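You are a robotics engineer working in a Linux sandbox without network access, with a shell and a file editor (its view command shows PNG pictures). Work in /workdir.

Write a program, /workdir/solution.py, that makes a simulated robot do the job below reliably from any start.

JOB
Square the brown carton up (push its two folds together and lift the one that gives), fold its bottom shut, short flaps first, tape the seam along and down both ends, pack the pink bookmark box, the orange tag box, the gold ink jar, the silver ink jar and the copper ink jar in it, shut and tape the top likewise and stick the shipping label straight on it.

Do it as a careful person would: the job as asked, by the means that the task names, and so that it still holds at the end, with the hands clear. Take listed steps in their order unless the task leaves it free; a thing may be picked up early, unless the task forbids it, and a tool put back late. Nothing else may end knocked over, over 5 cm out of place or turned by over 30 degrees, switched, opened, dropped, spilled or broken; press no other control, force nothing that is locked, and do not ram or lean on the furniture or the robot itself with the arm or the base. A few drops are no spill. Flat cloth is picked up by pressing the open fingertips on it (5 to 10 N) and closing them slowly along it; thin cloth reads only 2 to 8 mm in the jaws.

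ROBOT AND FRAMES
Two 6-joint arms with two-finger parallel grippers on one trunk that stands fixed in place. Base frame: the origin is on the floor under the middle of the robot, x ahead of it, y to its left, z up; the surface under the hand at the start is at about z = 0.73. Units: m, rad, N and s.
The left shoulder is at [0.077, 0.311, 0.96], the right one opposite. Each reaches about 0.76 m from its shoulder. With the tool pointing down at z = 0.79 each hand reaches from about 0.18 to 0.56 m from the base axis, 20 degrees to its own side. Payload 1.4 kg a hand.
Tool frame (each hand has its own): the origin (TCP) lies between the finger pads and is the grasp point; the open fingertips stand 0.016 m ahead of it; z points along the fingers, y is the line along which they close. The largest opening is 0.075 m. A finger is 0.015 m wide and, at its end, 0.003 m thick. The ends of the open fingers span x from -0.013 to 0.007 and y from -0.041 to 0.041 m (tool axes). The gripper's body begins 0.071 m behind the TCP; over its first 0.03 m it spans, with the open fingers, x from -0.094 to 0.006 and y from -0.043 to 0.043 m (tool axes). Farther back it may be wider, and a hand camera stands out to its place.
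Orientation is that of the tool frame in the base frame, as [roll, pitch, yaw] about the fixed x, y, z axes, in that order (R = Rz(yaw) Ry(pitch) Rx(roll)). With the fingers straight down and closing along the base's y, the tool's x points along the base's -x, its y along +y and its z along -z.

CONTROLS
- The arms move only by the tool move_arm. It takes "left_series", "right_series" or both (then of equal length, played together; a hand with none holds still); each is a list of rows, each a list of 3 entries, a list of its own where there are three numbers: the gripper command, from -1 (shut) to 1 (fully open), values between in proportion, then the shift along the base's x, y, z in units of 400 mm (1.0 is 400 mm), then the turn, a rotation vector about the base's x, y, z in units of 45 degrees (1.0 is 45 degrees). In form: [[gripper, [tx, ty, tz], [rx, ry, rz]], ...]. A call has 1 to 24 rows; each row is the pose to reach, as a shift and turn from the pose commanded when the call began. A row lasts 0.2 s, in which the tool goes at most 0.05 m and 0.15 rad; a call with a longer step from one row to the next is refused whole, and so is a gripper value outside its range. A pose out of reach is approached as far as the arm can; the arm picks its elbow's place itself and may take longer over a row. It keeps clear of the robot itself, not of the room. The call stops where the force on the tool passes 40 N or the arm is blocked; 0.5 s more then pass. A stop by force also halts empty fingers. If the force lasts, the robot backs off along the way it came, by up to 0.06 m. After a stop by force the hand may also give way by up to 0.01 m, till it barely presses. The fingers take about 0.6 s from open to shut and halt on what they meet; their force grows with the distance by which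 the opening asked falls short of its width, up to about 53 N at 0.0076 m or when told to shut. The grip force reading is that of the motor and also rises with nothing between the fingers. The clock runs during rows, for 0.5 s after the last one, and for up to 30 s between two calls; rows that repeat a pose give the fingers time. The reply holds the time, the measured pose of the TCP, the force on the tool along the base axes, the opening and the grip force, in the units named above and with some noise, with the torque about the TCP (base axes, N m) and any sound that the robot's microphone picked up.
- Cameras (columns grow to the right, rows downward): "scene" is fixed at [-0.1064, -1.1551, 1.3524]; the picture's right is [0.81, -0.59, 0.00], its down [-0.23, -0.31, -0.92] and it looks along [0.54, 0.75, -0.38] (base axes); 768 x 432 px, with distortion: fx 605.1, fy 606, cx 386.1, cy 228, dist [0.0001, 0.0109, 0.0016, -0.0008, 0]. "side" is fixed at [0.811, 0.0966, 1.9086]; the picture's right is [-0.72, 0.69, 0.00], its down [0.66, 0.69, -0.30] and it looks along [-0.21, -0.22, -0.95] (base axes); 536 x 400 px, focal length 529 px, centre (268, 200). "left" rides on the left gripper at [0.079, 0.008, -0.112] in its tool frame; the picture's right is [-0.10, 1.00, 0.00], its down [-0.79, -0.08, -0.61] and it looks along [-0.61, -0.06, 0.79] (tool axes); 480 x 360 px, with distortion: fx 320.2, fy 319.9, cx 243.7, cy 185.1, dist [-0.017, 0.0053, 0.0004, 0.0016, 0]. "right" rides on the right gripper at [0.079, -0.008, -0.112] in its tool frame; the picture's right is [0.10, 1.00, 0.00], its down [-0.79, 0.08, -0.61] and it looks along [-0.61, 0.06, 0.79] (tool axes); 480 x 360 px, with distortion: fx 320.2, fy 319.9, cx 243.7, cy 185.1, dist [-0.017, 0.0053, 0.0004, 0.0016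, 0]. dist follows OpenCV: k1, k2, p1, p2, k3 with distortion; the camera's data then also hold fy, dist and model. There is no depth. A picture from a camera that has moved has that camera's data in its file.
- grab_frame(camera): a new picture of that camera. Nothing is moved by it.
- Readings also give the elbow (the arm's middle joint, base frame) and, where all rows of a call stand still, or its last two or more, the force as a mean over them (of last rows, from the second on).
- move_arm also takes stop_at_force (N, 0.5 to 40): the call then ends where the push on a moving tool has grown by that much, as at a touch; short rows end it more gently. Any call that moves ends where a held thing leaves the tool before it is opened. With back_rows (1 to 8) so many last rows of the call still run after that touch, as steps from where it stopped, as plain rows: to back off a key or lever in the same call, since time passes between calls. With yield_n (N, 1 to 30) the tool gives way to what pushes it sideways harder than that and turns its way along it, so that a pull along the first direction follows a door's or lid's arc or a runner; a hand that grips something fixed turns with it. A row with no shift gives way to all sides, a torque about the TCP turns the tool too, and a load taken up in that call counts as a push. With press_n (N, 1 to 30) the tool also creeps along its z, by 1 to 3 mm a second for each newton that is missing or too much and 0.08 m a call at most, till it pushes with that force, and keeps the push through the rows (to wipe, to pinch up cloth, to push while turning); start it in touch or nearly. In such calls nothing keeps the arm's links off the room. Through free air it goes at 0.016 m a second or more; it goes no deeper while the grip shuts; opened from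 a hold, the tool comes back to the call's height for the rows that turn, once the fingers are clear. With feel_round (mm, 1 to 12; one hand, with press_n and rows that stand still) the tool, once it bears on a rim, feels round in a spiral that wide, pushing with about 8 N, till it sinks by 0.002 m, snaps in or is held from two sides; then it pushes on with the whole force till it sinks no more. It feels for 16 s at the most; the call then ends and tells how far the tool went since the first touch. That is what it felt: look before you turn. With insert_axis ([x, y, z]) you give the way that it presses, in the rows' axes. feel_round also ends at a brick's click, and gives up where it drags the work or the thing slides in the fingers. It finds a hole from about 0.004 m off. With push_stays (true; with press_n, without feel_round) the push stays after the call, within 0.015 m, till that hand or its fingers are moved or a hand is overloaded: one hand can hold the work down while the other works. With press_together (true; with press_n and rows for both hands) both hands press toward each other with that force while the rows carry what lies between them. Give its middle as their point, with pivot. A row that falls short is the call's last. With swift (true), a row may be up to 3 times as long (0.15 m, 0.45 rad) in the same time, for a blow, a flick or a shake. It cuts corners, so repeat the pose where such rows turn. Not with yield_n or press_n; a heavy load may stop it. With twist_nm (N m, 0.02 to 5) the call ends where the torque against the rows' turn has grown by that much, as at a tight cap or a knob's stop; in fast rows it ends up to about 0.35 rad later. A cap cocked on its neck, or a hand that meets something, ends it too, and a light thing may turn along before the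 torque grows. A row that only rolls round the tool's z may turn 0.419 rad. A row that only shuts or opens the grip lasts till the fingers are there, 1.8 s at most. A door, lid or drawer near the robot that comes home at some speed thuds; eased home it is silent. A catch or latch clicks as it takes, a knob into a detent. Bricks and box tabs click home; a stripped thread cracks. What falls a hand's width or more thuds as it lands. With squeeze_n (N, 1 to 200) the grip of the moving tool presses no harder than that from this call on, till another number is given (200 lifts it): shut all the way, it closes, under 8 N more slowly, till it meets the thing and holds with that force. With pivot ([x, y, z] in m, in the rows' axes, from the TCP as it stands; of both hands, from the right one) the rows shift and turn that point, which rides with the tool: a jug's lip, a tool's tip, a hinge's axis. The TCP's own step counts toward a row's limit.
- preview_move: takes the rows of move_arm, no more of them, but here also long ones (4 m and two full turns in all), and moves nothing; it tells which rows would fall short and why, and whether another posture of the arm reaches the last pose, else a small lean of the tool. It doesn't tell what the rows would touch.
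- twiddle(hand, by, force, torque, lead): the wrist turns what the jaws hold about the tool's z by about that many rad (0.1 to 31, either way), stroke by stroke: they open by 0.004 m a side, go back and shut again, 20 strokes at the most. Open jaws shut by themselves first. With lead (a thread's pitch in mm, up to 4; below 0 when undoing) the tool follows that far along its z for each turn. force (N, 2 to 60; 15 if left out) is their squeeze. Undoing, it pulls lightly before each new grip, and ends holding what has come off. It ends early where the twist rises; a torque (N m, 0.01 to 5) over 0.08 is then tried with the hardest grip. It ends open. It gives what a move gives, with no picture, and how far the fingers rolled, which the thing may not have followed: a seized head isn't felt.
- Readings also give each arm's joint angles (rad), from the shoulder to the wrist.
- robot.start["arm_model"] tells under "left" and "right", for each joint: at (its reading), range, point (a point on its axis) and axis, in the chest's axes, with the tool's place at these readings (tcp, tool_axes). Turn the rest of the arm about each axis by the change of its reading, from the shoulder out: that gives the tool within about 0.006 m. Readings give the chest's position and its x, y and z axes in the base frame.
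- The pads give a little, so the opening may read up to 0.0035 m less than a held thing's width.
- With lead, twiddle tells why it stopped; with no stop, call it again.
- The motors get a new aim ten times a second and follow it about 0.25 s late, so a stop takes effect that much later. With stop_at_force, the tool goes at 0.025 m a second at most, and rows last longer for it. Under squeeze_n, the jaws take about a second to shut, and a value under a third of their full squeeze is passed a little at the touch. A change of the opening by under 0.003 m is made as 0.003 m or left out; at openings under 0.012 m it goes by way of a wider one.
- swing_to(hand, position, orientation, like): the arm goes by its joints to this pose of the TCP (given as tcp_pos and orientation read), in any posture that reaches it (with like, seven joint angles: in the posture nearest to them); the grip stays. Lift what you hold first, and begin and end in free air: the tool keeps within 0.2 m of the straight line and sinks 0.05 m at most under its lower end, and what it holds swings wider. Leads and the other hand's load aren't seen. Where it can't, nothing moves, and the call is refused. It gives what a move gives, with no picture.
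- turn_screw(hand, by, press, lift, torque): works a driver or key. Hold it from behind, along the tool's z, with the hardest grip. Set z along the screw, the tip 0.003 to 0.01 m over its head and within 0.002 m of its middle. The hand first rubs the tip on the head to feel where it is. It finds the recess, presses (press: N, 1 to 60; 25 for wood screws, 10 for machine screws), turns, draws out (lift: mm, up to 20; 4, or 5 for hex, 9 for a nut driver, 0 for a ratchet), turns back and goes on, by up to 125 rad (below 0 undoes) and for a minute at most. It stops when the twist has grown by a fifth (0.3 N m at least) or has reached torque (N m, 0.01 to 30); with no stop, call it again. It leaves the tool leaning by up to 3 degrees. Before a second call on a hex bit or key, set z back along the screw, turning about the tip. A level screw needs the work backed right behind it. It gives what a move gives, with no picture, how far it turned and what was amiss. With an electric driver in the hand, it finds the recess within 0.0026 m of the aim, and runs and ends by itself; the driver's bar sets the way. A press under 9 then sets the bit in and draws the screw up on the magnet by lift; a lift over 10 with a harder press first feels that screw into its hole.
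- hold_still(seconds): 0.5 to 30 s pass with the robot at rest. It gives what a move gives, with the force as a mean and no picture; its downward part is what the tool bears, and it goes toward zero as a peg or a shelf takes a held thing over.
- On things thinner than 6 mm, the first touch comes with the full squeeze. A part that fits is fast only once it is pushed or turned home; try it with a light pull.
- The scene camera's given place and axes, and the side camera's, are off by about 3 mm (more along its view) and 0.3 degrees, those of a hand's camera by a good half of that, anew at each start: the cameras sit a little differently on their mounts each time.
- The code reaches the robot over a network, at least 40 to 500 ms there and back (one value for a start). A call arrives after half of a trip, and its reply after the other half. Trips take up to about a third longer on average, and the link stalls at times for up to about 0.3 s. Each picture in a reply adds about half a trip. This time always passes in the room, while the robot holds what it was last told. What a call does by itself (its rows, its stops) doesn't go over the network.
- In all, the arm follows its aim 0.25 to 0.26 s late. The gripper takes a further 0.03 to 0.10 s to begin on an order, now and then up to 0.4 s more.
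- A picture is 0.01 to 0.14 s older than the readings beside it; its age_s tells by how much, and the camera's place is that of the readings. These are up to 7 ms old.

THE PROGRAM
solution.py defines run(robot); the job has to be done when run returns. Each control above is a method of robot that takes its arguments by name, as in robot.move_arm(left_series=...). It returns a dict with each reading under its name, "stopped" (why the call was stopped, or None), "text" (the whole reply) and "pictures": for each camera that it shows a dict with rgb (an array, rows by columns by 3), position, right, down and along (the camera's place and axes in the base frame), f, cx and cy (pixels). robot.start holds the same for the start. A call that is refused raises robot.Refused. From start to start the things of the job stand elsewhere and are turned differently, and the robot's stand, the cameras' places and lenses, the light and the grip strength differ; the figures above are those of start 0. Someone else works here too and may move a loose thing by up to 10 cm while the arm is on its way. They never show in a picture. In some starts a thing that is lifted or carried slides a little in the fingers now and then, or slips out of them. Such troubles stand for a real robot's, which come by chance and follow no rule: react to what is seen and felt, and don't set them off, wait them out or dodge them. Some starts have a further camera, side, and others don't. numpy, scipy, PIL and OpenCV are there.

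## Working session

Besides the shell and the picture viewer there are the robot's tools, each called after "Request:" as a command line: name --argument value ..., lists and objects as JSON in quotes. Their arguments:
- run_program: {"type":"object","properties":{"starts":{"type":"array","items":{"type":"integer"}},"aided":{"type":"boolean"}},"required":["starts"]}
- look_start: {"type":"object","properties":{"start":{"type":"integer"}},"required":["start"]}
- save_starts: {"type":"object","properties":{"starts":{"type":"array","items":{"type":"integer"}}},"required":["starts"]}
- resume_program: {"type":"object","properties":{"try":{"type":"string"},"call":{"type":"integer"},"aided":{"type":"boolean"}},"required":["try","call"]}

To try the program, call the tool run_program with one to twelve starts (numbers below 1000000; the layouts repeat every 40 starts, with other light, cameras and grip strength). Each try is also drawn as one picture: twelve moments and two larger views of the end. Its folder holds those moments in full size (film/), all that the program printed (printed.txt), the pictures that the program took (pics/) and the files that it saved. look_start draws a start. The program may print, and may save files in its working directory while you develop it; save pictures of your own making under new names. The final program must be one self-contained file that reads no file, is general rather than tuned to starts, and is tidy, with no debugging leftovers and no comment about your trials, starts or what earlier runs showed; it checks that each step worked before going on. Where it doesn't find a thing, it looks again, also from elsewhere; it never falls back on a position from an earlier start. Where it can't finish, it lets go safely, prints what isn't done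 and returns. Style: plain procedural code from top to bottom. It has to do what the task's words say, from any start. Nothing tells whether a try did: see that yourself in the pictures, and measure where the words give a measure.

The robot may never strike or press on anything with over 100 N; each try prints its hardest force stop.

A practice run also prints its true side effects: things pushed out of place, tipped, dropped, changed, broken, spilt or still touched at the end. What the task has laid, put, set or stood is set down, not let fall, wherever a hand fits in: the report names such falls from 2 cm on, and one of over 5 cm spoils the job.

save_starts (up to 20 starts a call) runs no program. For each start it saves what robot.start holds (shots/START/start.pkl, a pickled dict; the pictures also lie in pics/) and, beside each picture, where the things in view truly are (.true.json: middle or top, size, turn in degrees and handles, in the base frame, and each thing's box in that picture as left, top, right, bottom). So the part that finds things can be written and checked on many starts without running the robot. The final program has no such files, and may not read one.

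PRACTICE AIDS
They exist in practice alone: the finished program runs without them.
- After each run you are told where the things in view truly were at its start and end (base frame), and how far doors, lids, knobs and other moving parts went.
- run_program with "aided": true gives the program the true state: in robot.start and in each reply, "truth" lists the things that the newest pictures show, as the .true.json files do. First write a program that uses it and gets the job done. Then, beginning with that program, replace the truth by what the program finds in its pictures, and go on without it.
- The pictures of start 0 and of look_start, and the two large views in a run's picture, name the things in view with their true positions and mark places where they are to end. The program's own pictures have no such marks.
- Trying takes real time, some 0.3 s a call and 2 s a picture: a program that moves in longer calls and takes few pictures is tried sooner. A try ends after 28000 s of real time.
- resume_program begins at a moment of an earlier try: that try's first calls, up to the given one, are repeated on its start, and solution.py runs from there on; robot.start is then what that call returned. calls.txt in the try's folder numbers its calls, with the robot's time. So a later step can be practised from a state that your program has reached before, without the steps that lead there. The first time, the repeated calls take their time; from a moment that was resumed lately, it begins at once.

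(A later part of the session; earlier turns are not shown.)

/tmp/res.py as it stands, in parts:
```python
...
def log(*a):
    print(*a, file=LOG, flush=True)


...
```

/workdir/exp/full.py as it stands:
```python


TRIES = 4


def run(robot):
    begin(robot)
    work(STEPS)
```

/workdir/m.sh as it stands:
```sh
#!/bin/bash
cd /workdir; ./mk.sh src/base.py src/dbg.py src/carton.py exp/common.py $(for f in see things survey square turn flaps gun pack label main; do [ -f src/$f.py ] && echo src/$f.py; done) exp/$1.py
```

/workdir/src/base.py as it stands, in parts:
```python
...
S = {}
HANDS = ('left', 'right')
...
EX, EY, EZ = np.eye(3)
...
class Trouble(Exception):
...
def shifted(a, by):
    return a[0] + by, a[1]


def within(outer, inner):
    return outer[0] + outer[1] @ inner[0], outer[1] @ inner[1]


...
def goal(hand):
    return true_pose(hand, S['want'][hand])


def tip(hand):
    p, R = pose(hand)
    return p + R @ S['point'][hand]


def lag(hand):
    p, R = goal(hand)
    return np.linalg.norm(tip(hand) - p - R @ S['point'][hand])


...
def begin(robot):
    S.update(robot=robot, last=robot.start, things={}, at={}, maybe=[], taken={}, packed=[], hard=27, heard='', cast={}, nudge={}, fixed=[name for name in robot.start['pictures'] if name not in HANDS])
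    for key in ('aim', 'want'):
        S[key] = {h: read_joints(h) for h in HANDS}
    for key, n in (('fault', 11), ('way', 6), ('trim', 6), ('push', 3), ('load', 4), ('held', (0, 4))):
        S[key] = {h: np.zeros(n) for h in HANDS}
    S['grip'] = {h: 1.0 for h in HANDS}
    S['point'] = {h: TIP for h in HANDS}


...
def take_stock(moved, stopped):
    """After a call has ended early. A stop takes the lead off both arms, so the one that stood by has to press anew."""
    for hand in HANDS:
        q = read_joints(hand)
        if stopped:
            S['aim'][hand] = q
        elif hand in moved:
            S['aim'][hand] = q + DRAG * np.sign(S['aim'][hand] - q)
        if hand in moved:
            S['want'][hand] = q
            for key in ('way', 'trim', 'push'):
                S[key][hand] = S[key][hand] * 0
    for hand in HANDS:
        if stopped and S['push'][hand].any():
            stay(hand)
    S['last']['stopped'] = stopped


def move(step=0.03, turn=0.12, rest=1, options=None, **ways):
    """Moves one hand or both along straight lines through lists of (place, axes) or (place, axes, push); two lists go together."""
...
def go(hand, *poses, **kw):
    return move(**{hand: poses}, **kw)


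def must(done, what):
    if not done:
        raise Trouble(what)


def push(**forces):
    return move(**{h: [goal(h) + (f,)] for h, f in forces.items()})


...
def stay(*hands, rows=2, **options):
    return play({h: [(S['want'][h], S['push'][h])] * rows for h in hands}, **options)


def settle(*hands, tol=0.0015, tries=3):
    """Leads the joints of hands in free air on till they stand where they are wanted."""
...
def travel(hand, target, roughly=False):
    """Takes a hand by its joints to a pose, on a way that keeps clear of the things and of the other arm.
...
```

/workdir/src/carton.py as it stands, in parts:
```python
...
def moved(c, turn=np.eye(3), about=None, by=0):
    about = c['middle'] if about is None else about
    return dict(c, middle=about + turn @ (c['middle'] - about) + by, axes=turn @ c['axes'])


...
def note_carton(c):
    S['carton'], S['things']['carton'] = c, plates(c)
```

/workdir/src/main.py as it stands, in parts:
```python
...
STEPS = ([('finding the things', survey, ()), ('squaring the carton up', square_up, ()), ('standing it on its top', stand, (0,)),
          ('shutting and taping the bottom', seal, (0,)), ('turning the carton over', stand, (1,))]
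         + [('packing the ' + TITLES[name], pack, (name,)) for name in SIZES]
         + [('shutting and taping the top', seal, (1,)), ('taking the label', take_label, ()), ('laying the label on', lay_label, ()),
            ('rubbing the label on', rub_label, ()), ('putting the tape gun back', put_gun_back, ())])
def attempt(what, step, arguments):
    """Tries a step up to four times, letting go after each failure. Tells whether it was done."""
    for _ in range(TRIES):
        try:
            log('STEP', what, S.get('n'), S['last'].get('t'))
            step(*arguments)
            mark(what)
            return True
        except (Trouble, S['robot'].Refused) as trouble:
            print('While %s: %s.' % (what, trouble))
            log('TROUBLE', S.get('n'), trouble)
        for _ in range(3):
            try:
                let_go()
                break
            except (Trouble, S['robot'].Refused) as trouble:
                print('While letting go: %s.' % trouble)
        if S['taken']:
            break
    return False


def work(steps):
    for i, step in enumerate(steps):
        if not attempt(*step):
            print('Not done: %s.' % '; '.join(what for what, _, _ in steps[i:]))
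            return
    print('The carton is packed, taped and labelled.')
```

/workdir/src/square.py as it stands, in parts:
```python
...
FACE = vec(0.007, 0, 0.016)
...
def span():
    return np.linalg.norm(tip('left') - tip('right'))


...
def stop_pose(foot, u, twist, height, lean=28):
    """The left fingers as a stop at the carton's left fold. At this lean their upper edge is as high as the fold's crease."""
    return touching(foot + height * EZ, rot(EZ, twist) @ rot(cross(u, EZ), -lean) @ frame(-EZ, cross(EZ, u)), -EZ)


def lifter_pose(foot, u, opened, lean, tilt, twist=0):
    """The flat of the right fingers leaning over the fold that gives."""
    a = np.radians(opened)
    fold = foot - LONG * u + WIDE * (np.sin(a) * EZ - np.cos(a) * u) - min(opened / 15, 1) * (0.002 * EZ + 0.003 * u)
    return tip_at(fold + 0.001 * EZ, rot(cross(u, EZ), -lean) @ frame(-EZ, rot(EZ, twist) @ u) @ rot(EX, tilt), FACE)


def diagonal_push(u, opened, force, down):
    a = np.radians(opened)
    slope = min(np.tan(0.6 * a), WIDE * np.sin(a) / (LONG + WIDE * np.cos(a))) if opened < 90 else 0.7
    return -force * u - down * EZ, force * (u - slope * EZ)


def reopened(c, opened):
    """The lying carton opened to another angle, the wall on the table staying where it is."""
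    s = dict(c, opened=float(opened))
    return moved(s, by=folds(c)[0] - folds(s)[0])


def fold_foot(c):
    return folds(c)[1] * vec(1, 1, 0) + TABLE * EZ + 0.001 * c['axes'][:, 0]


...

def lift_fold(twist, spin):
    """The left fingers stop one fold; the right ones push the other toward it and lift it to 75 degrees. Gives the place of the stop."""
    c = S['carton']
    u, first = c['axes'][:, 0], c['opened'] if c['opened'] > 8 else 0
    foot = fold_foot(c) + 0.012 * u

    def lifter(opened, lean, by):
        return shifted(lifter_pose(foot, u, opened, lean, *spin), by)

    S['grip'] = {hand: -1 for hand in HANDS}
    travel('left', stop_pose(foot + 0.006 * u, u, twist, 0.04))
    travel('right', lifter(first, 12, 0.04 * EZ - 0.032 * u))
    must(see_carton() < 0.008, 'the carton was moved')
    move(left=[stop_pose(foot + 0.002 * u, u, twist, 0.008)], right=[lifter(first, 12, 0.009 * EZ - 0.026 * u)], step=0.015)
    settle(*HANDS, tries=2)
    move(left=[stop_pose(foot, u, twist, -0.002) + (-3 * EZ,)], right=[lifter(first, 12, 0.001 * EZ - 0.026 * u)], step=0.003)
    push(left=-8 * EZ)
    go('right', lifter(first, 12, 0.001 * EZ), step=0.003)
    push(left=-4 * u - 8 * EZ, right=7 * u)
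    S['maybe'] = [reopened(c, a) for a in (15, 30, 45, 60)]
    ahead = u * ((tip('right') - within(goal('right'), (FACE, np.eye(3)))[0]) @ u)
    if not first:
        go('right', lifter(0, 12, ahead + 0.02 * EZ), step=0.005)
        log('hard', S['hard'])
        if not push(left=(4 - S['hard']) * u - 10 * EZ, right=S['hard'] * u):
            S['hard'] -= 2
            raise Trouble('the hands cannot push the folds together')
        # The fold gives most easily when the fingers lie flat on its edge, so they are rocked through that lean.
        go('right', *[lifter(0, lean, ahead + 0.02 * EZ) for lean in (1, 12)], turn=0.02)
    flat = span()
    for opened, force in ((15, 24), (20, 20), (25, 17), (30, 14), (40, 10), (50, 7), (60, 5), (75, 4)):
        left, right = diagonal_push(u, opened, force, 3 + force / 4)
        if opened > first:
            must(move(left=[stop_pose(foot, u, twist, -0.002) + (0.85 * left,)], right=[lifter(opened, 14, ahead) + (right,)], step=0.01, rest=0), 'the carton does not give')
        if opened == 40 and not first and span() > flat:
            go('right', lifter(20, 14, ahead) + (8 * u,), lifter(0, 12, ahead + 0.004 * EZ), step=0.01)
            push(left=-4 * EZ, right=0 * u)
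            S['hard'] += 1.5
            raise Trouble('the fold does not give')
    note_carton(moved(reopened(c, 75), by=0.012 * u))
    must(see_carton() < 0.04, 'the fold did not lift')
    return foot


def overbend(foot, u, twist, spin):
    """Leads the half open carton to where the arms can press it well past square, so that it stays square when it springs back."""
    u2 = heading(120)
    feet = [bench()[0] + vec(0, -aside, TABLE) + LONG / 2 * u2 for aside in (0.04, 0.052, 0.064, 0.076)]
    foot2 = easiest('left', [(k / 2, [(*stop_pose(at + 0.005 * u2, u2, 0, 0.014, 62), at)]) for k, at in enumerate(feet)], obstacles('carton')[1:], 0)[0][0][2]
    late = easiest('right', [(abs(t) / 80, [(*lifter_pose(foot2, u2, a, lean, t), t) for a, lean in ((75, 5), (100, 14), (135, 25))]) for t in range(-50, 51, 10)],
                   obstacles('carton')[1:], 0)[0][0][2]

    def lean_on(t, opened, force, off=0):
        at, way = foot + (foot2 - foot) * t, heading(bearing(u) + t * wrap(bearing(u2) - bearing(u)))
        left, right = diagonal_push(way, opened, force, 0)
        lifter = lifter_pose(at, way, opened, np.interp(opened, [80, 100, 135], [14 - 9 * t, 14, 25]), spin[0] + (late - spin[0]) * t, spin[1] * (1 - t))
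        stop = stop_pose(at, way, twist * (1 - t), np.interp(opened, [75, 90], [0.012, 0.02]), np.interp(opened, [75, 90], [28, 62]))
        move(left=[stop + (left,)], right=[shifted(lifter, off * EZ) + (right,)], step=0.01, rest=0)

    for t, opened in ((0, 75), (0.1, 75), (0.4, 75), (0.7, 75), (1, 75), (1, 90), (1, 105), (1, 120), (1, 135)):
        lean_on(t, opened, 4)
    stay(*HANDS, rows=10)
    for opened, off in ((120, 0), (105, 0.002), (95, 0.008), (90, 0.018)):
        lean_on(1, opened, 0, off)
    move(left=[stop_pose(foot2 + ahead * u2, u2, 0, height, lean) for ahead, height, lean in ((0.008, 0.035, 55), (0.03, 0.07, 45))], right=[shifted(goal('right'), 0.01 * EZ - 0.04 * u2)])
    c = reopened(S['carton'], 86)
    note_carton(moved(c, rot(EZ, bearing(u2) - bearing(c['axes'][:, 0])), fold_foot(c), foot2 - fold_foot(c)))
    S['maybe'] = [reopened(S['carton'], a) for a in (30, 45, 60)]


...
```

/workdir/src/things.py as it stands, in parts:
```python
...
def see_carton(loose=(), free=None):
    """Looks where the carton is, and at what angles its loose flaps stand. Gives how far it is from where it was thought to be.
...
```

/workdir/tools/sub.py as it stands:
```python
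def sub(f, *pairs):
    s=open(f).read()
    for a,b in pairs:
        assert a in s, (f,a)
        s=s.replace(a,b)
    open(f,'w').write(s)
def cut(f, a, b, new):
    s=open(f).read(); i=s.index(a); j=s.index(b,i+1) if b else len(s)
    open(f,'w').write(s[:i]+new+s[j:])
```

```bash
cd /workdir && python3 - <<'E'
exec(open('tools/sub.py').read())
sub('src/base.py', ('''so the one that stood by has to press anew."""''', '''so the one that stood by has to press down anew."""'''),
 ('''        if stopped and S['push'][hand].any():
            stay(hand)''', '''        if stopped and S['push'][hand].any():
            S['push'][hand] = S['push'][hand] * EZ
            stay(hand)'''), ("packed=[], hard=27, heard", "packed=[], attempt=0, heard"))
cut('src/square.py', "def lift_fold(", "def overbend(", '''def lift_fold(twist, spin):
    """The left fingers stop one fold; the right ones push the other toward it and lift it to 75 degrees. Gives the place of the stop.
    The force that it takes depends on just where the stop meets the fold, so each attempt leans it differently."""
    c, slant = S['carton'], (28, 23, 35)[S['attempt'] % 3]
    u, first = c['axes'][:, 0], c['opened'] if c['opened'] > 8 else 0
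    foot = fold_foot(c) + 0.012 * u

    def lifter(opened, lean, by):
        return shifted(lifter_pose(foot, u, opened, lean, *spin), by)

    S['grip'] = {hand: -1 for hand in HANDS}
    travel('left', stop_pose(foot + 0.006 * u, u, twist, 0.04))
    travel('right', lifter(first, 12, 0.04 * EZ - 0.032 * u))
    must(see_carton() < 0.008, 'the carton was moved')
    move(left=[stop_pose(foot + 0.002 * u, u, twist, 0.008, slant)], right=[lifter(first, 12, 0.009 * EZ - 0.026 * u)], step=0.015)
    settle(*HANDS, tries=2)
    move(left=[stop_pose(foot, u, twist, -0.002, slant) + (-3 * EZ,)], right=[lifter(first, 12, 0.001 * EZ - 0.026 * u)], step=0.003)
    push(left=-8 * EZ)
    go('right', lifter(first, 12, 0.001 * EZ), step=0.003)
    push(left=-4 * u - 8 * EZ, right=7 * u)
    must(lag('right') < 0.022, 'the right hand has missed the fold')
    S['maybe'] = [reopened(c, a) for a in (15, 30, 45, 60)]
    ahead = u * ((tip('right') - within(goal('right'), (FACE, np.eye(3)))[0]) @ u)
    if not first:
        go('right', lifter(0, 12, ahead + 0.02 * EZ), step=0.005)
        log('hard', slant)
        for force in (14, 18, 21, 24, 26, 27, 27):
            must(push(left=(4 - force) * u - 10 * EZ, right=force * u) and lag('right') < 0.03, 'the hands cannot push the folds together')
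    flat = span()
    for opened, force in ((15, 24), (20, 20), (25, 17), (30, 14), (40, 10), (50, 7), (60, 5), (75, 4)):
        left, right = diagonal_push(u, opened, force, 3 + force / 4)
        if opened > first:
            must(move(left=[stop_pose(foot, u, twist, -0.002) + (0.85 * left,)], right=[lifter(opened, 14, ahead) + (right,)], step=0.01, rest=0), 'the carton does not give')
        if opened == 40 and not first and span() > flat:
            go('right', lifter(20, 14, ahead) + (8 * u,), lifter(0, 12, ahead + 0.004 * EZ), step=0.01)
            push(left=-4 * EZ, right=0 * u)
            raise Trouble('the fold does not give')
    note_carton(moved(reopened(c, 75), by=0.012 * u))
    must(see_carton() < 0.04, 'the fold did not lift')
    return foot


''')
sub('src/main.py', ('''    """Tries a step up to four times, letting go after each failure. Tells whether it was done."""
    for _ in range(TRIES):''', '''    """Tries a step several times, letting go after each failure. Tells whether it was done."""
    for S['attempt'] in range(TRIES):'''))
sub('exp/full.py', ('TRIES = 4', 'TRIES = 6'))
E
cat > exp/sqx.py <<'E'


TRIES = 4


def run(robot):
    begin(robot)
    work(STEPS[:2])
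E
cat src/turn.py; grep -v "^  #\|travel\|aim " runs/103_start268/log.txt | sed -n '/STEP standing/,$p' | cut -c1-230 | head -70
```

```text
# ---------------------------------------------------------------- turning the carton over

def lay_down():
    """Clasps the standing carton between the two hands' fingertips and lifts it, so that it swings onto its far wall."""
    c, (place, yaw) = S['carton'], bench()
    place, yaw, along = place - 0.03 * EY, yaw - 9, seam(c, 0)[1]
    spot = c['axes'].T @ (0.042 * cross(along, EZ) - 0.022 * EZ)
    turn = wrap(yaw - bearing(along), 180)
    start, end = c['middle'] + c['axes'] @ spot, place + rot(EZ, turn) @ rot(along, -90) @ c['axes'] @ spot
    states = []
    for tipped, share, lift in ((0, 0, 0), (25, 0, 0), (50, 0, 0.006), (105, 0.5, 0.03), (105, 1, 0.03), (90, 1, 0)):
        s = on_table(moved(c, rot(EZ, turn * share) @ rot(along, -tipped)))
        states.append((moved(s, by=(start + (end - start) * share - s['middle'] - s['axes'] @ spot) * vec(1, 1, 0) + lift * EZ), rot(EZ, turn * share) @ along))
    ways, sides = {}, {'left': 1, 'right': -1}
    for hand, side in sides.items():
        S['grip'][hand] = -1
        stages = [touches(s['middle'] + s['axes'] @ spot - side * (LONG / 2 + CARD) * line, side * line, boxes=obstacles('carton'), soft=plates(s), force=6 * line)
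                  for s, line in states]
        for i in (0, -1):
            stages[i]['off'] = -0.03 * side * states[i][1]
        ways[hand], cost = plan(hand, stages)
        log('clasp', hand, 'cost %.1f' % cost)
        must(ways[hand], 'the %s hand cannot clasp the carton' % hand)

    def at(i, gap=0.0, force=0):
        return {h: [shifted(ways[h][i], -gap * side * states[i][1]) + (force * side * states[i][1],)] for h, side in sides.items()}

    for hand, way in at(0, 0.025).items():
        travel(hand, way[0][:2])
    settle(*HANDS, tries=1)
    must(see_carton() < 0.012, 'the carton was moved')
    S['maybe'] = [states[i][0] for i in (0, 3, 5)]
    move(**at(0, 0.002), step=0.01, rest=0)
    for i in range(len(states)):
        move(**at(i, 0, 9), step=0.01, turn=0.08, rest=8 if i == 2 else 1)
    move(**at(-1))
    move(**at(-1, 0.03), step=0.015)
    note_carton(states[-1][0])


def swinging(c, axis, angle, place, yaw):
    """States of a carton that is lifted, tipped about a level axis, turned by yaw and set down at a place."""
    def state(share, lift):
        s = on_table(moved(c, rot(EZ, yaw * share ** 1.5) @ rot(axis, angle * min(1, 1.15 * share))))
        return moved(s, by=(place - c['middle']) * vec(1, 1, 0) * share + lift * EZ)

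    count = int(max(abs(angle), abs(yaw)) / 20) + 2
    return [c] + [state(i / count, 0.018) for i in range(count + 1)] + [state(1, 0)]


def flap_holds(hand, states, flaps):
    """The easiest way to take the carton through its states by one of these flaps: cost and tool poses, the first and last off the flap."""
    best, c, boxes = (np.inf, None), states[0], obstacles('carton')
    for k in flaps:
        at, reach, normal = flap_frame(c, k)
        spots = [at + reach * (FLAP - 0.018) + hinge(c, k)[1] * side for side in (-0.025, 0, 0.025)]
        p, R = [np.concatenate(part) for part in zip(*[pinches(spot, normal, 0)['poses'] for spot in spots])]
        off = p + 0.05 * reach - 0.02 * R[..., 2]
        cost = sum(pose_costs(hand, at, R, boxes + plates(c), None, 0.035) for at in (p, off)) + 100 * (R[..., 2] @ reach > -0.3)
        p, off, R, cost = p[cost < 20], off[cost < 20], R[cost < 20], cost[cost < 20]
        way = [(s['middle'] + (at - c['middle']) @ c['axes'] @ s['axes'].T, s['axes'] @ c['axes'].T @ R)
               for s, at in [(c, off)] + [(s, p) for s in states] + [(states[-1], off)]]
        if len(cost):
            cost = cost + np.max([pose_costs(hand, p, R, boxes) for p, R in way], 0)
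            i = cost.argmin()
            best = min(best, (cost[i], [(p[i], R[i]) for p, R in way]), key=lambda b: b[0])
    return best


def take_round(choices, flaps):
    """Takes the carton by a flap through the easiest of several (extra cost, list of states)."""
    (cost, way), extra, states = min(((flap_holds('right', states, flaps), extra, states) for extra, states in choices), key=lambda b: b[0][0] + b[1])
    log('round', 'cost %.1f' % cost, [i for i, s in enumerate(choices) if s[1] is states])
    must(cost < 60, 'no flap of the carton is within reach')
    open_to('right', 0.035)
    travel('right', way[0])
    settle('right', tries=1)
    go('right', way[1], step=0.008)
    must(grip('right', 0, rows=4, squeeze_n=15) > 0.001, 'the fingers missed the flap')
    S['maybe'] = states[::3]
    must(go('right', *way[2:-2], step=0.02, turn=0.1) and width('right') > 0.001, 'the carton slipped from the fingers')
    go('right', shifted(way[-2], -0.003 * EZ), step=0.006)
    grip('right', 0.035, squeeze_n=200)
    go('right', way[-1], step=0.02)
    note_carton(states[-1])


def stand(end, leeway=1.0):
    """Brings the carton to stand at its working place with this end up."""
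    (place, yaw), flaps = bench(), range(4 * end, 4 * end + 4)
    for k in range(7):
        view_carton()
        c = S['carton']
        out, turn = hinge(c, 4 * end)[3], wrap(yaw - bearing(c['axes'][:, 0]), 180)
        if out[2] < -0.5:
            lay_down()
        elif out[2] < 0.5 and c['opened'] < 76:
            square_up()
        elif out[2] < 0.5:
            choices = [(0, swinging(c, cross(out, EZ), 90, place, spin)) for spin in range(-150, -80, 10)]
            take_round(choices + [(12 + 8 * k, swinging(c, EX, 0, place - 0.03 * EY, wrap(yaw - 100 - bearing(out))))], flaps)
        elif max(abs(turn) / 5, np.linalg.norm((c['middle'] - place)[:2]) / 0.015) < leeway + 0.15 * max(k - 2, 0):
            return
        elif S['packed'] or c['flaps'][flaps].max() > 25:
            slide(vec(*place[:2], bearing(c['axes'][:, 0]) + turn), [(0, (LONG / 2 + CARD) * EX, 0), (3, (WIDE / 2 + CARD) * EY, 0)], c['middle'][2] + 0.015, 6.5)
        else:
            take_round([(0, swinging(c, EX, 0, place, turn))], flaps)
    raise Trouble('the carton does not come to stand where it should')
STEP standing it on its top 171 351.0
  see #174 0 ['sc', 'le'] found 0.56 [ 431. -309.  809.] yaw 114 open 80 [ 1.  0. -1. -0. -1. -3.  4. -0.] ERR [ 1. -3.  1.] rot [ 0. -0.  0.] open -4 flaps [0. 0. 0. 0. 0. 0. 0. 0.]
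  see #175 1 ['sc', 'le', 'si'] found 0.68 [ 427. -305.  809.] yaw 114 open 83 [ 2.  1. -1. -1. -1. -3.  1.  0.] ERR [-2.  0.  1.] rot [ 0. -0. -0.] open -0 flaps [0. 0. 0. 0. 0. 0. 0. 0.]
round cost 2.7 [3]
  see #189 0 ['sc', 'le'] found 0.61 [ 424. -244.  857.] yaw -1 open 78 [ 2.  1. -1.  1.  1. -1.  1. -0.] ERR [-4. -2.  1.] rot [ 0. -0. -0.] open -0 flaps [ 0.  0.  0.  0.  0.  0. -0.  0.]
round cost 0.1 [0]
  see #201 0 ['sc', 'le'] found 0.50 [ 426. -256.  857.] yaw -51 open 78 [-0. -1.  0.  2.  1. -1. -0.  2.] ERR [-1.  1.  1.] rot [ 0. -0.  0.] open -1 flaps [ 0.  0.  0.  0.  0.  0. -0.  0.]
  see #202 1 ['sc', 'le', 'si'] found 0.49 [ 426. -255.  857.] yaw -51 open 78 [ 2. -1. -0.  1.  3. -1. -1.  2.] ERR [-1.  3.  1.] rot [ 0. -0. -0.] open -0 flaps [ 0.  0.  0.  0.  0.  0. -0.  0.]
  see #205 2 ['sc', 'le', 'si', 'ri'] found 0.44 [ 427. -252.  857.] yaw -51 open 78 [ 2. -1. -1.  2.  4. -1. -1.  3.] ERR [-0.  6.  1.] rot [ 0. -0.  0.] open -0 flaps [ 0.  0.  0.  0.  0.  0. -0.  0.]
  see #208 3 ['sc', 'le', 'si', 'ri', 'ri'] found 0.47 [ 426. -254.  857.] yaw -51 open 78 [ 3. -2. -1.  2.  0. -0.  0.  3.] ERR [-1.  3.  1.] rot [ 0. -0.  0.] open -0 flaps [ 0.  0.  0.  0.  0.  0. -0.  0.]
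TROUBLE 210 the carton is not as it should be
STEP standing it on its top 217 456.1
  see #220 0 ['sc', 'le'] found 0.51 [ 426. -255.  857.] yaw -51 open 78 [ 0. -1.  0.  1.  1. -0. -0.  2.] ERR [-1.  2.  1.] rot [ 0. -0.  0.] open -1 flaps [ 0.  0.  0.  0.  0.  0. -0.  0.]
  see #221 1 ['sc', 'le', 'si'] found 0.52 [ 426. -254.  857.] yaw -51 open 78 [ 1. -1. -0.  1.  3. -1. -1.  2.] ERR [-1.  3.  1.] rot [ 0. -0.  0.] open -0 flaps [ 0.  0.  0.  0.  0.  0. -0.  0.]
  see #224 2 ['sc', 'le', 'si', 'ri'] found 0.51 [ 426. -253.  857.] yaw -51 open 78 [ 2. -1. -0.  1.  3. -1. -0.  3.] ERR [-1.  5.  1.] rot [ 0. -0.  0.] open -1 flaps [ 0.  0.  0.  0.  0.  0. -0.  0.]
  see #227 3 ['sc', 'le', 'si', 'ri', 'ri'] found 0.50 [ 426. -255.  857.] yaw -51 open 78 [ 2. -1. -0.  2.  0. -0.  1.  2.] ERR [-2.  2.  1.] rot [ 0. -0. -0.] open -0 flaps [ 0.  0.  0.  0.  0.  0. -0.  0.]
MARK standing it on its top 229
STEP shutting and taping the bottom 229 487.4
shift gun cost 0.0 ((-1, 22, 0), 0)
  fit gun [ 0.4794 -0.6648 -1.765 ] found 0.56 doubt 2.0 [('right', 462)] ERR 3 -3 -1
  fit gun [ 0.4491 -0.5642 44.5275] found 0.77 doubt 1.9 [('right', 428)] ERR 4 -2 -0
  see #246 0 ['sc', 'le'] found 0.65 [ 425. -257.  857.] yaw -52 open 79 [-1. -1.  1.  2.  2.  0.  1.  2.] ERR [-2.  1.  1.] rot [ 0.  0. -1.] open 0 flaps [ 0.  0.  0.  0.  0.  0. -0.  0.]
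tuck 3 cost 5.0 [0. 0. 0. 0. 0. 0. 2. 5. 2. 2. 1. 2. 2. 0.]
  see #262 0 ['sc'] found 0.53 [ 433. -261.  857.] yaw -50 open 88 [-1. -1.  1. 61.  2.  1.  0.  2.] ERR [-4. -3.  1.] rot [-0. -0.  0.] open 0 flaps [ 0.  0.  1. 62.  0.  0. -0.  0.]
  see #263 1 ['sc', 'si'] found 0.51 [ 435. -256.  857.] yaw -51 open 88 [ 0. -1.  2. 61.  2.  0.  1.  1.] ERR [-2.  1.  1.] rot [-0. -0. -1.] open 0 flaps [ 0.  0.  1. 62.  0.  0. -0.  0.]
TROUBLE 263 the carton is not as it should be
STEP shutting and taping the bottom 270 554.9
  see #273 0 ['sc', 'le'] found 0.45 [ 434. -257.  857.] yaw -51 open 88 [-2. -2.  6. 65.  3. -0.  1. -0.] ERR [-3.  0.  1.] rot [ 0. -0. -0.] open 1 flaps [ 0.  0.  1. 62.  0.  0.  1.  0.]
  see #274 1 ['sc', 'le', 'si'] found 0.50 [ 435. -256.  857.] yaw -51 open 88 [-0. -2.  3. 62.  2. -1. -1.  1.] ERR [-2.  2.  1.] rot [ 0. -0. -0.] open 0 flaps [ 0.  0.  1. 62.  0.  0.  1.  0.]
  see #277 2 ['sc', 'le', 'si', 'ri'] found 0.41 [ 436. -254.  857.] yaw -51 open 88 [ 1. -1.  2. 63.  2. -0. -1.  2.] ERR [-1.  3.  1.] rot [ 0. -0. -0.] open 0 flaps [ 0.  0.  1. 62.  0.  0.  1.  0.]
  see #280 3 ['sc', 'le', 'si', 'ri', 'ri'] found 0.44 [ 437. -254.  857.] yaw -51 open 88 [ 2. -0.  0. 61.  3.  0.  2.  3.] ERR [-0.  3.  1.] rot [ 0. -0. -0.] open -0 flaps [ 0.  0.  1. 62.  0.  0.  1.  0.]
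TROUBLE 282 the carton is not as it should be
STEP shutting and taping the bottom 289 610.0
  see #292 0 ['sc', 'le'] found 0.49 [ 435. -257.  857.] yaw -51 open 89 [-1. -2.  4. 61.  2.  0.  1.  2.] ERR [-2.  1.  1.] rot [ 0. -0. -1.] open 1 flaps [ 0.  0.  1. 62.  0.  0.  1.  0.]
  see #293 1 ['sc', 'le', 'si'] found 0.48 [ 435. -256.  857.] yaw -51 open 88 [-1. -2.  3. 61.  2. -1. -1.  1.] ERR [-2.  2.  1.] rot [ 0. -0. -0.] open 0 flaps [ 0.  0.  1. 62.  0.  0.  1.  0.]
  see #296 2 ['sc', 'le', 'si', 'ri'] found 0.43 [ 437. -253.  857.] yaw -51 open 88 [ 2. -2.  1. 65.  3. -1. -1.  3.] ERR [-0.  5.  1.] rot [ 0. -0. -0.] open 0 flaps [ 0.  0.  1. 62.  0.  0.  1.  0.]
  see #299 3 ['sc', 'le', 'si', 'ri', 'ri'] found 0.45 [ 437. -254.  857.] yaw -51 open 88 [ 2.  4.  0. 64.  3.  1.  1.  3.] ERR [0. 3. 1.] rot [ 0. -0. -0.] open -0 flaps [ 0.  0.  1. 62.  0.  0.  1.  0.]
TROUBLE 301 the carton is not as it should be
STEP shutting and taping the bottom 308 664.7
  see #311 0 ['sc', 'le'] found 0.49 [ 435. -257.  857.] yaw -51 open 88 [-1. -2.  5. 65.  2.  0.  1.  1.] ERR [-3.  0.  1.] rot [ 0. -0. -1.] open 1 flaps [ 0.  0.  1. 62.  0.  0.  1.  0.]
  see #312 1 ['sc', 'le', 'si'] found 0.50 [ 435. -256.  857.] yaw -51 open 88 [ 0. -2.  3. 62.  2. -1. -1.  1.] ERR [-2.  1.  1.] rot [ 0. -0. -0.] open 0 flaps [ 0.  0.  1. 62.  0.  0.  1.  0.]
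  see #315 2 ['sc', 'le', 'si', 'ri'] found 0.45 [ 437. -253.  857.] yaw -51 open 88 [ 2. -1.  1. 61.  2. -0. -1.  2.] ERR [-0.  4.  1.] rot [ 0. -0. -0.] open 0 flaps [ 0.  0.  1. 62.  0.  0.  1.  0.]
  see #318 3 ['sc', 'le', 'si', 'ri', 'ri'] found 0.48 [ 437. -255.  857.] yaw -51 open 87 [ 2.  7.  0. 63.  3.  1.  1.  2.] ERR [-0.  3.  1.] rot [ 0. -0. -0.] open -0 flaps [ 0.  0.  1. 62.  0.  0.  1.  0.]
TROUBLE 320 the carton is not as it should be
```

```bash
cd /workdir && cat src/flaps.py
```

```text
# ---------------------------------------------------------------- folding the flaps

def bent(c, flaps, angle):
    angles = c['flaps'].copy()
    angles[list(flaps)] = angle
    return dict(c, flaps=angles)


def squared(c, k):
    """The carton once it is square, the wall of flap k having kept its middle."""
    s = dict(c, opened=90.0)
    return moved(s, by=hinge(c, k)[0] - hinge(s, k)[0])


def tuck_way(hand, c, k, steps, sweep):
    """The easiest way to take flap k between the fingers and fold it through steps of flap angle, hand angle and opening.
    Gives the poses, the first two of which lead to the flap, and the point of the outer finger that bears on it."""
    s, other = squared(c, k), S['want'][OTHER[hand]]
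    at, reach, normal = flap_frame(s, k, 0)
    axis, along = cross(normal, reach), hinge(s, k)[1]
    spots = [0.054 * reach + along * side for side in np.linspace(-1, 1, 9) * (0.052 if k % 2 else 0.08)]
    p0, R0 = [np.concatenate(part) for part in zip(*[pinches(spot, normal, 0)['poses'] for spot in spots])]
    keep = R0[..., 2] @ reach < -0.3
    p0, R0 = p0[keep], R0[keep]
    corner = np.where(R0[..., 0] @ reach < 0, 0.007, -0.004)[:, None] * EX + 0.016 * EZ
    ahead = (R0 @ corner[..., None])[..., 0]
    now = rot(EZ, bearing(hinge(c, k)[1]) - bearing(along)) @ rot(axis, c['flaps'][k])
    way = [(at + (p0 - ahead + back * (0.04 * reach - 0.015 * R0[..., 2])) @ now.T, now @ R0) for back in (1, 0)]
    costs = [pose_costs(hand, p, R, obstacles('carton') + plates(c), other, 0.04) for p, R in way]
    for flap, angle, opening in steps:
        p = at + (p0 + CARD / 2 * normal) @ rot(axis, flap).T - (ahead + opening / 2 * normal) @ rot(axis, angle).T
        way.append((p, rot(axis, angle) @ R0))
        rest = [b for i, b in enumerate(plates(s)) if i != 4 + k]
        costs.append(pose_costs(hand, *way[-1], obstacles('carton'), other, opening, soft=rest))
    costs.append(pose_costs(hand, *way[-1], obstacles('carton') + sweep, None, opening))
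    i = (np.max(costs, 0) + 0.1 * np.sum(costs, 0)).argmin()
    log('tuck', k, 'cost %.1f' % np.array(costs)[:, i].max(), np.array(costs)[:, i].round(0))
    return [(p[i], R[i]) for p, R in way], corner[i], np.sign(R0[i][:, 1] @ normal) * EY


def tuck(hand, k, last, sweep=()):
    """Bends a flap in between the fingers, then opens them and pushes it on to its last angle with the outer one."""
    c, most = S['carton'], 68 if k in (0, 2) else 57
    held = [(a, a, CARD) for a in np.linspace(c['flaps'][k], most, 5)]
    pushed = [(a, a - back, opening) for a, back, opening in zip(np.linspace(most, 84 if k % 2 else 77, 5)[1:], (8, 22, 38, 55), (0.012, 0.019, 0.027, 0.035))]
    pushed += [((85 + last) / 2, 20, 0.035), (last, 15, 0.035)] if k % 2 else [(last, 12, 0.035)]
    (near, start, *way), corner, outer = tuck_way(hand, c, k, held + pushed, list(sweep))
    open_to(hand, 0.04)
    travel(hand, near)
    settle(hand, tries=1)
    go(hand, start, step=0.01)
    must(grip(hand, 0, rows=4, squeeze_n=40) > 0.001, 'the fingers missed the flap')
    must(go(hand, way[0] + (-(3 if k % 2 else 5.5) * EZ,), *way[1:5], turn=0.08), 'the flap does not fold')
    note_carton(bent(c, [k], max(c['flaps'][k], 30)))
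    for (angle, _, opening), pose in zip(pushed, way[5:]):
        open_to(hand, opening)
        S['point'][hand] = corner + opening / 2 * outer
        # A short flap that is still steep is only pressed down, as the empty carton would slide away from a push.
        steep = k % 2 and angle < 85
        go(hand, shifted(pose, -0.004 * steep * EZ) + (-(4 if k % 2 else 6) / np.sin(np.radians(angle)) * EZ,), step=0.01, turn=0.08, rest=0)
        settle(hand, tol=0.004, tries=0 if steep else 2)
    must(lag(hand) < 0.018, 'the flap does not fold')
    note_carton(bent(squared(c, k), [k], last))
    return way[-2]


def leave_flap(hand, k, above):
    S['trim'][hand] *= 0
    out = hinge(S['carton'], k)[2]
    go(hand, shifted(above, 0.004 * EZ) + (0 * EZ,), shifted(above, 0.03 * EZ + 0.005 * out), step=0.008)
    S['point'][hand] = TIP
    withdraw(hand, (hinge(S['carton'], k)[0][2] + 0.1 - tip(hand)[2]) * EZ + 0.01 * out)
    note_carton(bent(S['carton'], [k], 0.55 * S['carton']['flaps'][k] - 5))


def crease(k):
    """Pushes a short flap into the carton and pinches it against its wall, so that it stays down."""
    c = S['carton']
    at, along, out, end = hinge(c, k)
    p, R = [np.concatenate(part) for part in zip(*[pinches(at + along * side, out, 0)['poses'] for side in np.arange(-0.045, 0.046, 0.015)])]
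    p, R = p[R[..., 2] @ end < -0.7] - 0.016 * R[R[..., 2] @ end < -0.7][..., 2], R[R[..., 2] @ end < -0.7]
    steps = [(0.07, 0.008, 0.075), (0.025, 0.008, 0.075), (0, 0.016, 0.075), (-0.032, 0.02, 0.075), (-0.032, 0.012, 0.045), (-0.032, 0.004, 0.02), (-0.032, 0.003, 0.006)]
    boxes = obstacles('carton') + [b for i, b in enumerate(plates(c)) if i not in (4 + k, k % 4)]
    costs = [pose_costs('right', p + height * end - inward * out, R, boxes, None, opening) for height, inward, opening in steps]
    i = (np.max(costs, 0) + 0.1 * np.sum(costs, 0)).argmin()
    log('crease', k, 'cost %.1f' % np.array(costs)[:, i].max(), np.array(costs)[:, i].round(0))
    way = [(p[i] + height * end - inward * out, R[i]) for height, inward, _ in steps]
    open_to('right', 0.075)
    travel('right', way[0])
    settle('right', tries=1)
    S['point']['right'] = vec(0.001, -0.038 * np.sign(R[i][:, 1] @ out), 0.016)
    go('right', way[1], way[2] + (-3 * EZ,), way[3] + (-4 * EZ,), step=0.01)
    for j in (4, 5, 6):
        open_to('right', steps[j][2])
        go('right', way[j] + (-2 * EZ,), step=0.005, rest=2)
    for j in (5, 4, 3):
        open_to('right', steps[j][2])
        go('right', way[j], step=0.005)
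    go('right', way[2] + (0 * EZ,), way[1], step=0.006)
    go('right', way[0])
    S['point']['right'] = TIP
    note_carton(bent(c, [k], 88))


def seam(c, end):
    """The middle of the shut end's outer face and the direction along it, away from the left arm."""
    u = c['axes'][:, 0]
    return (hinge(c, 4 * end)[0] + hinge(c, 4 * end + 2)[0]) / 2 + CARD / 2 * EZ, u * np.sign(u @ (c['middle'] - shoulder('left')))


def press_pose(end, height, back=0.075):
    """The left hand over the near end of the seam, a finger on either side of it."""
    middle, along = seam(S['carton'], end)
    return tip_at(middle - back * along + height * EZ, frame(along - EZ, -EZ), FACE)


def press_flaps(end):
    """The left hand's open fingers, one on each long flap, press both shut and stay there."""
    across, bias = cross(EZ, seam(S['carton'], end)[1]), np.zeros(3)
    open_to('left', 0.075)
    travel('left', shifted(press_pose(end, 0.075), -0.006 * across))
    settle('left', tries=2)
    S['point']['left'] = FACE
    for height, aside, opening, force in ((0.048, -0.006, 0.075, 0), (0.03, 0.005, 0.075, 1.5), (0.018, 0.01, 0.068, 3.5), (0.008, 0.008, 0.058, 5.5),
                                          (0, 0.004, 0.05, 8), (0, 0.004, 0.05, 13)):
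        open_to('left', opening)
        p, R = shifted(press_pose(end, height), aside * across)
        press('left', (p + bias, R), force)
        miss = p + R @ FACE - tip('left')
        bias = np.clip(bias + 0.6 * miss, -0.015, 0.015) * vec(1, 1, 0)
        log('   press', height, (-1000 * miss @ shaft(S['carton'])[0]).round(0))
    must(np.linalg.norm(miss) < 0.028 and miss[2] > -0.008, 'the long flaps do not go down')
    note_carton(bent(S['carton'], range(4 * end, 4 * end + 4), 90))


def bear(hand, spots, force, others, sweep=()):
    """Presses down on the easiest of some spots of the carton, clear of the other arm at these joint angles."""
    p, R = [np.concatenate(part) for part in zip(*[touching(spot, tool_axes(), -EZ) for spot in spots])]
    boxes = obstacles('carton') + list(sweep)
    cost = np.max([pose_costs(hand, p, R, boxes, q, 0, plates(S['carton'])) for q in others], 0) + 3 * (1 + R[:, 2, 2]) ** 2
    cost += pose_costs(hand, p + 0.04 * EZ, R, boxes) + (give(hand, p, R, force * EZ) / 0.05) ** 2
    hold = p[cost.argmin()], R[cost.argmin()]
    log('bear', hand, 'cost %.1f' % cost.min())
    S['point'][hand], S['grip'][hand] = TIP, -1
    travel(hand, shifted(hold, 0.035 * EZ))
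    settle(hand, tries=1)
    go(hand, shifted(hold, 0.004 * EZ), step=0.01, rest=0)
    press(hand, hold, force)


def lift_off(hand, by=0.03 * EZ):
    go(hand, shifted(goal(hand), by) + (0 * EZ,), step=0.01)
    S['point'][hand] = TIP


def sweep_of(k):
    return [plates(bent(S['carton'], [k], a))[4 + k] for a in (0, 20, 35, 50, 65, 80)]


def fold_flaps(end):
    """The near short flap is creased so that it stays down; the right hand holds the far one, then the first long one, while the left folds on."""
    c = S['carton']
    along = seam(c, end)[1]
    across = cross(EZ, along)
    near, far = sorted((4 * end + 1, 4 * end + 3), key=lambda k: hinge(c, k)[0] @ along)
    second, first = sorted((4 * end, 4 * end + 2), key=lambda k: hinge(c, k)[0] @ across)
    if c['flaps'][[first, second]].max() < 25:
        if c['flaps'][near] < 45:
            leave_flap('right', near, tuck('right', near, 120))
            see_carton()
        crease(near)
        stand(end, 1.4)
        mark('creased')
        above = tuck('right', far, 98, sweep_of(first))
        see_carton()
    if c['flaps'][[first, second]].min() < 38:
        above_first = tuck('left', first, 86)
        if S['push']['right'].any():
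            leave_flap('right', far, above)
        note_carton(bent(S['carton'], [near, far], 90))
        see_carton()
        middle = seam(S['carton'], end)[0]
        bear('right', [middle + s * along + 0.028 * across for s in (0.03, 0.055, 0.08)], 9, [S['want']['left'], joints('left', *press_pose(end, 0.075))], sweep_of(second))
        leave_flap('left', first, above_first)
        note_carton(bent(S['carton'], [first], 90))
        see_carton()
        mark('first')
        leave_flap('left', second, tuck('left', second, 86))
        see_carton()
    press_flaps(end)
    if S['push']['right'].any():
        lift_off('right')
    see_carton()
```

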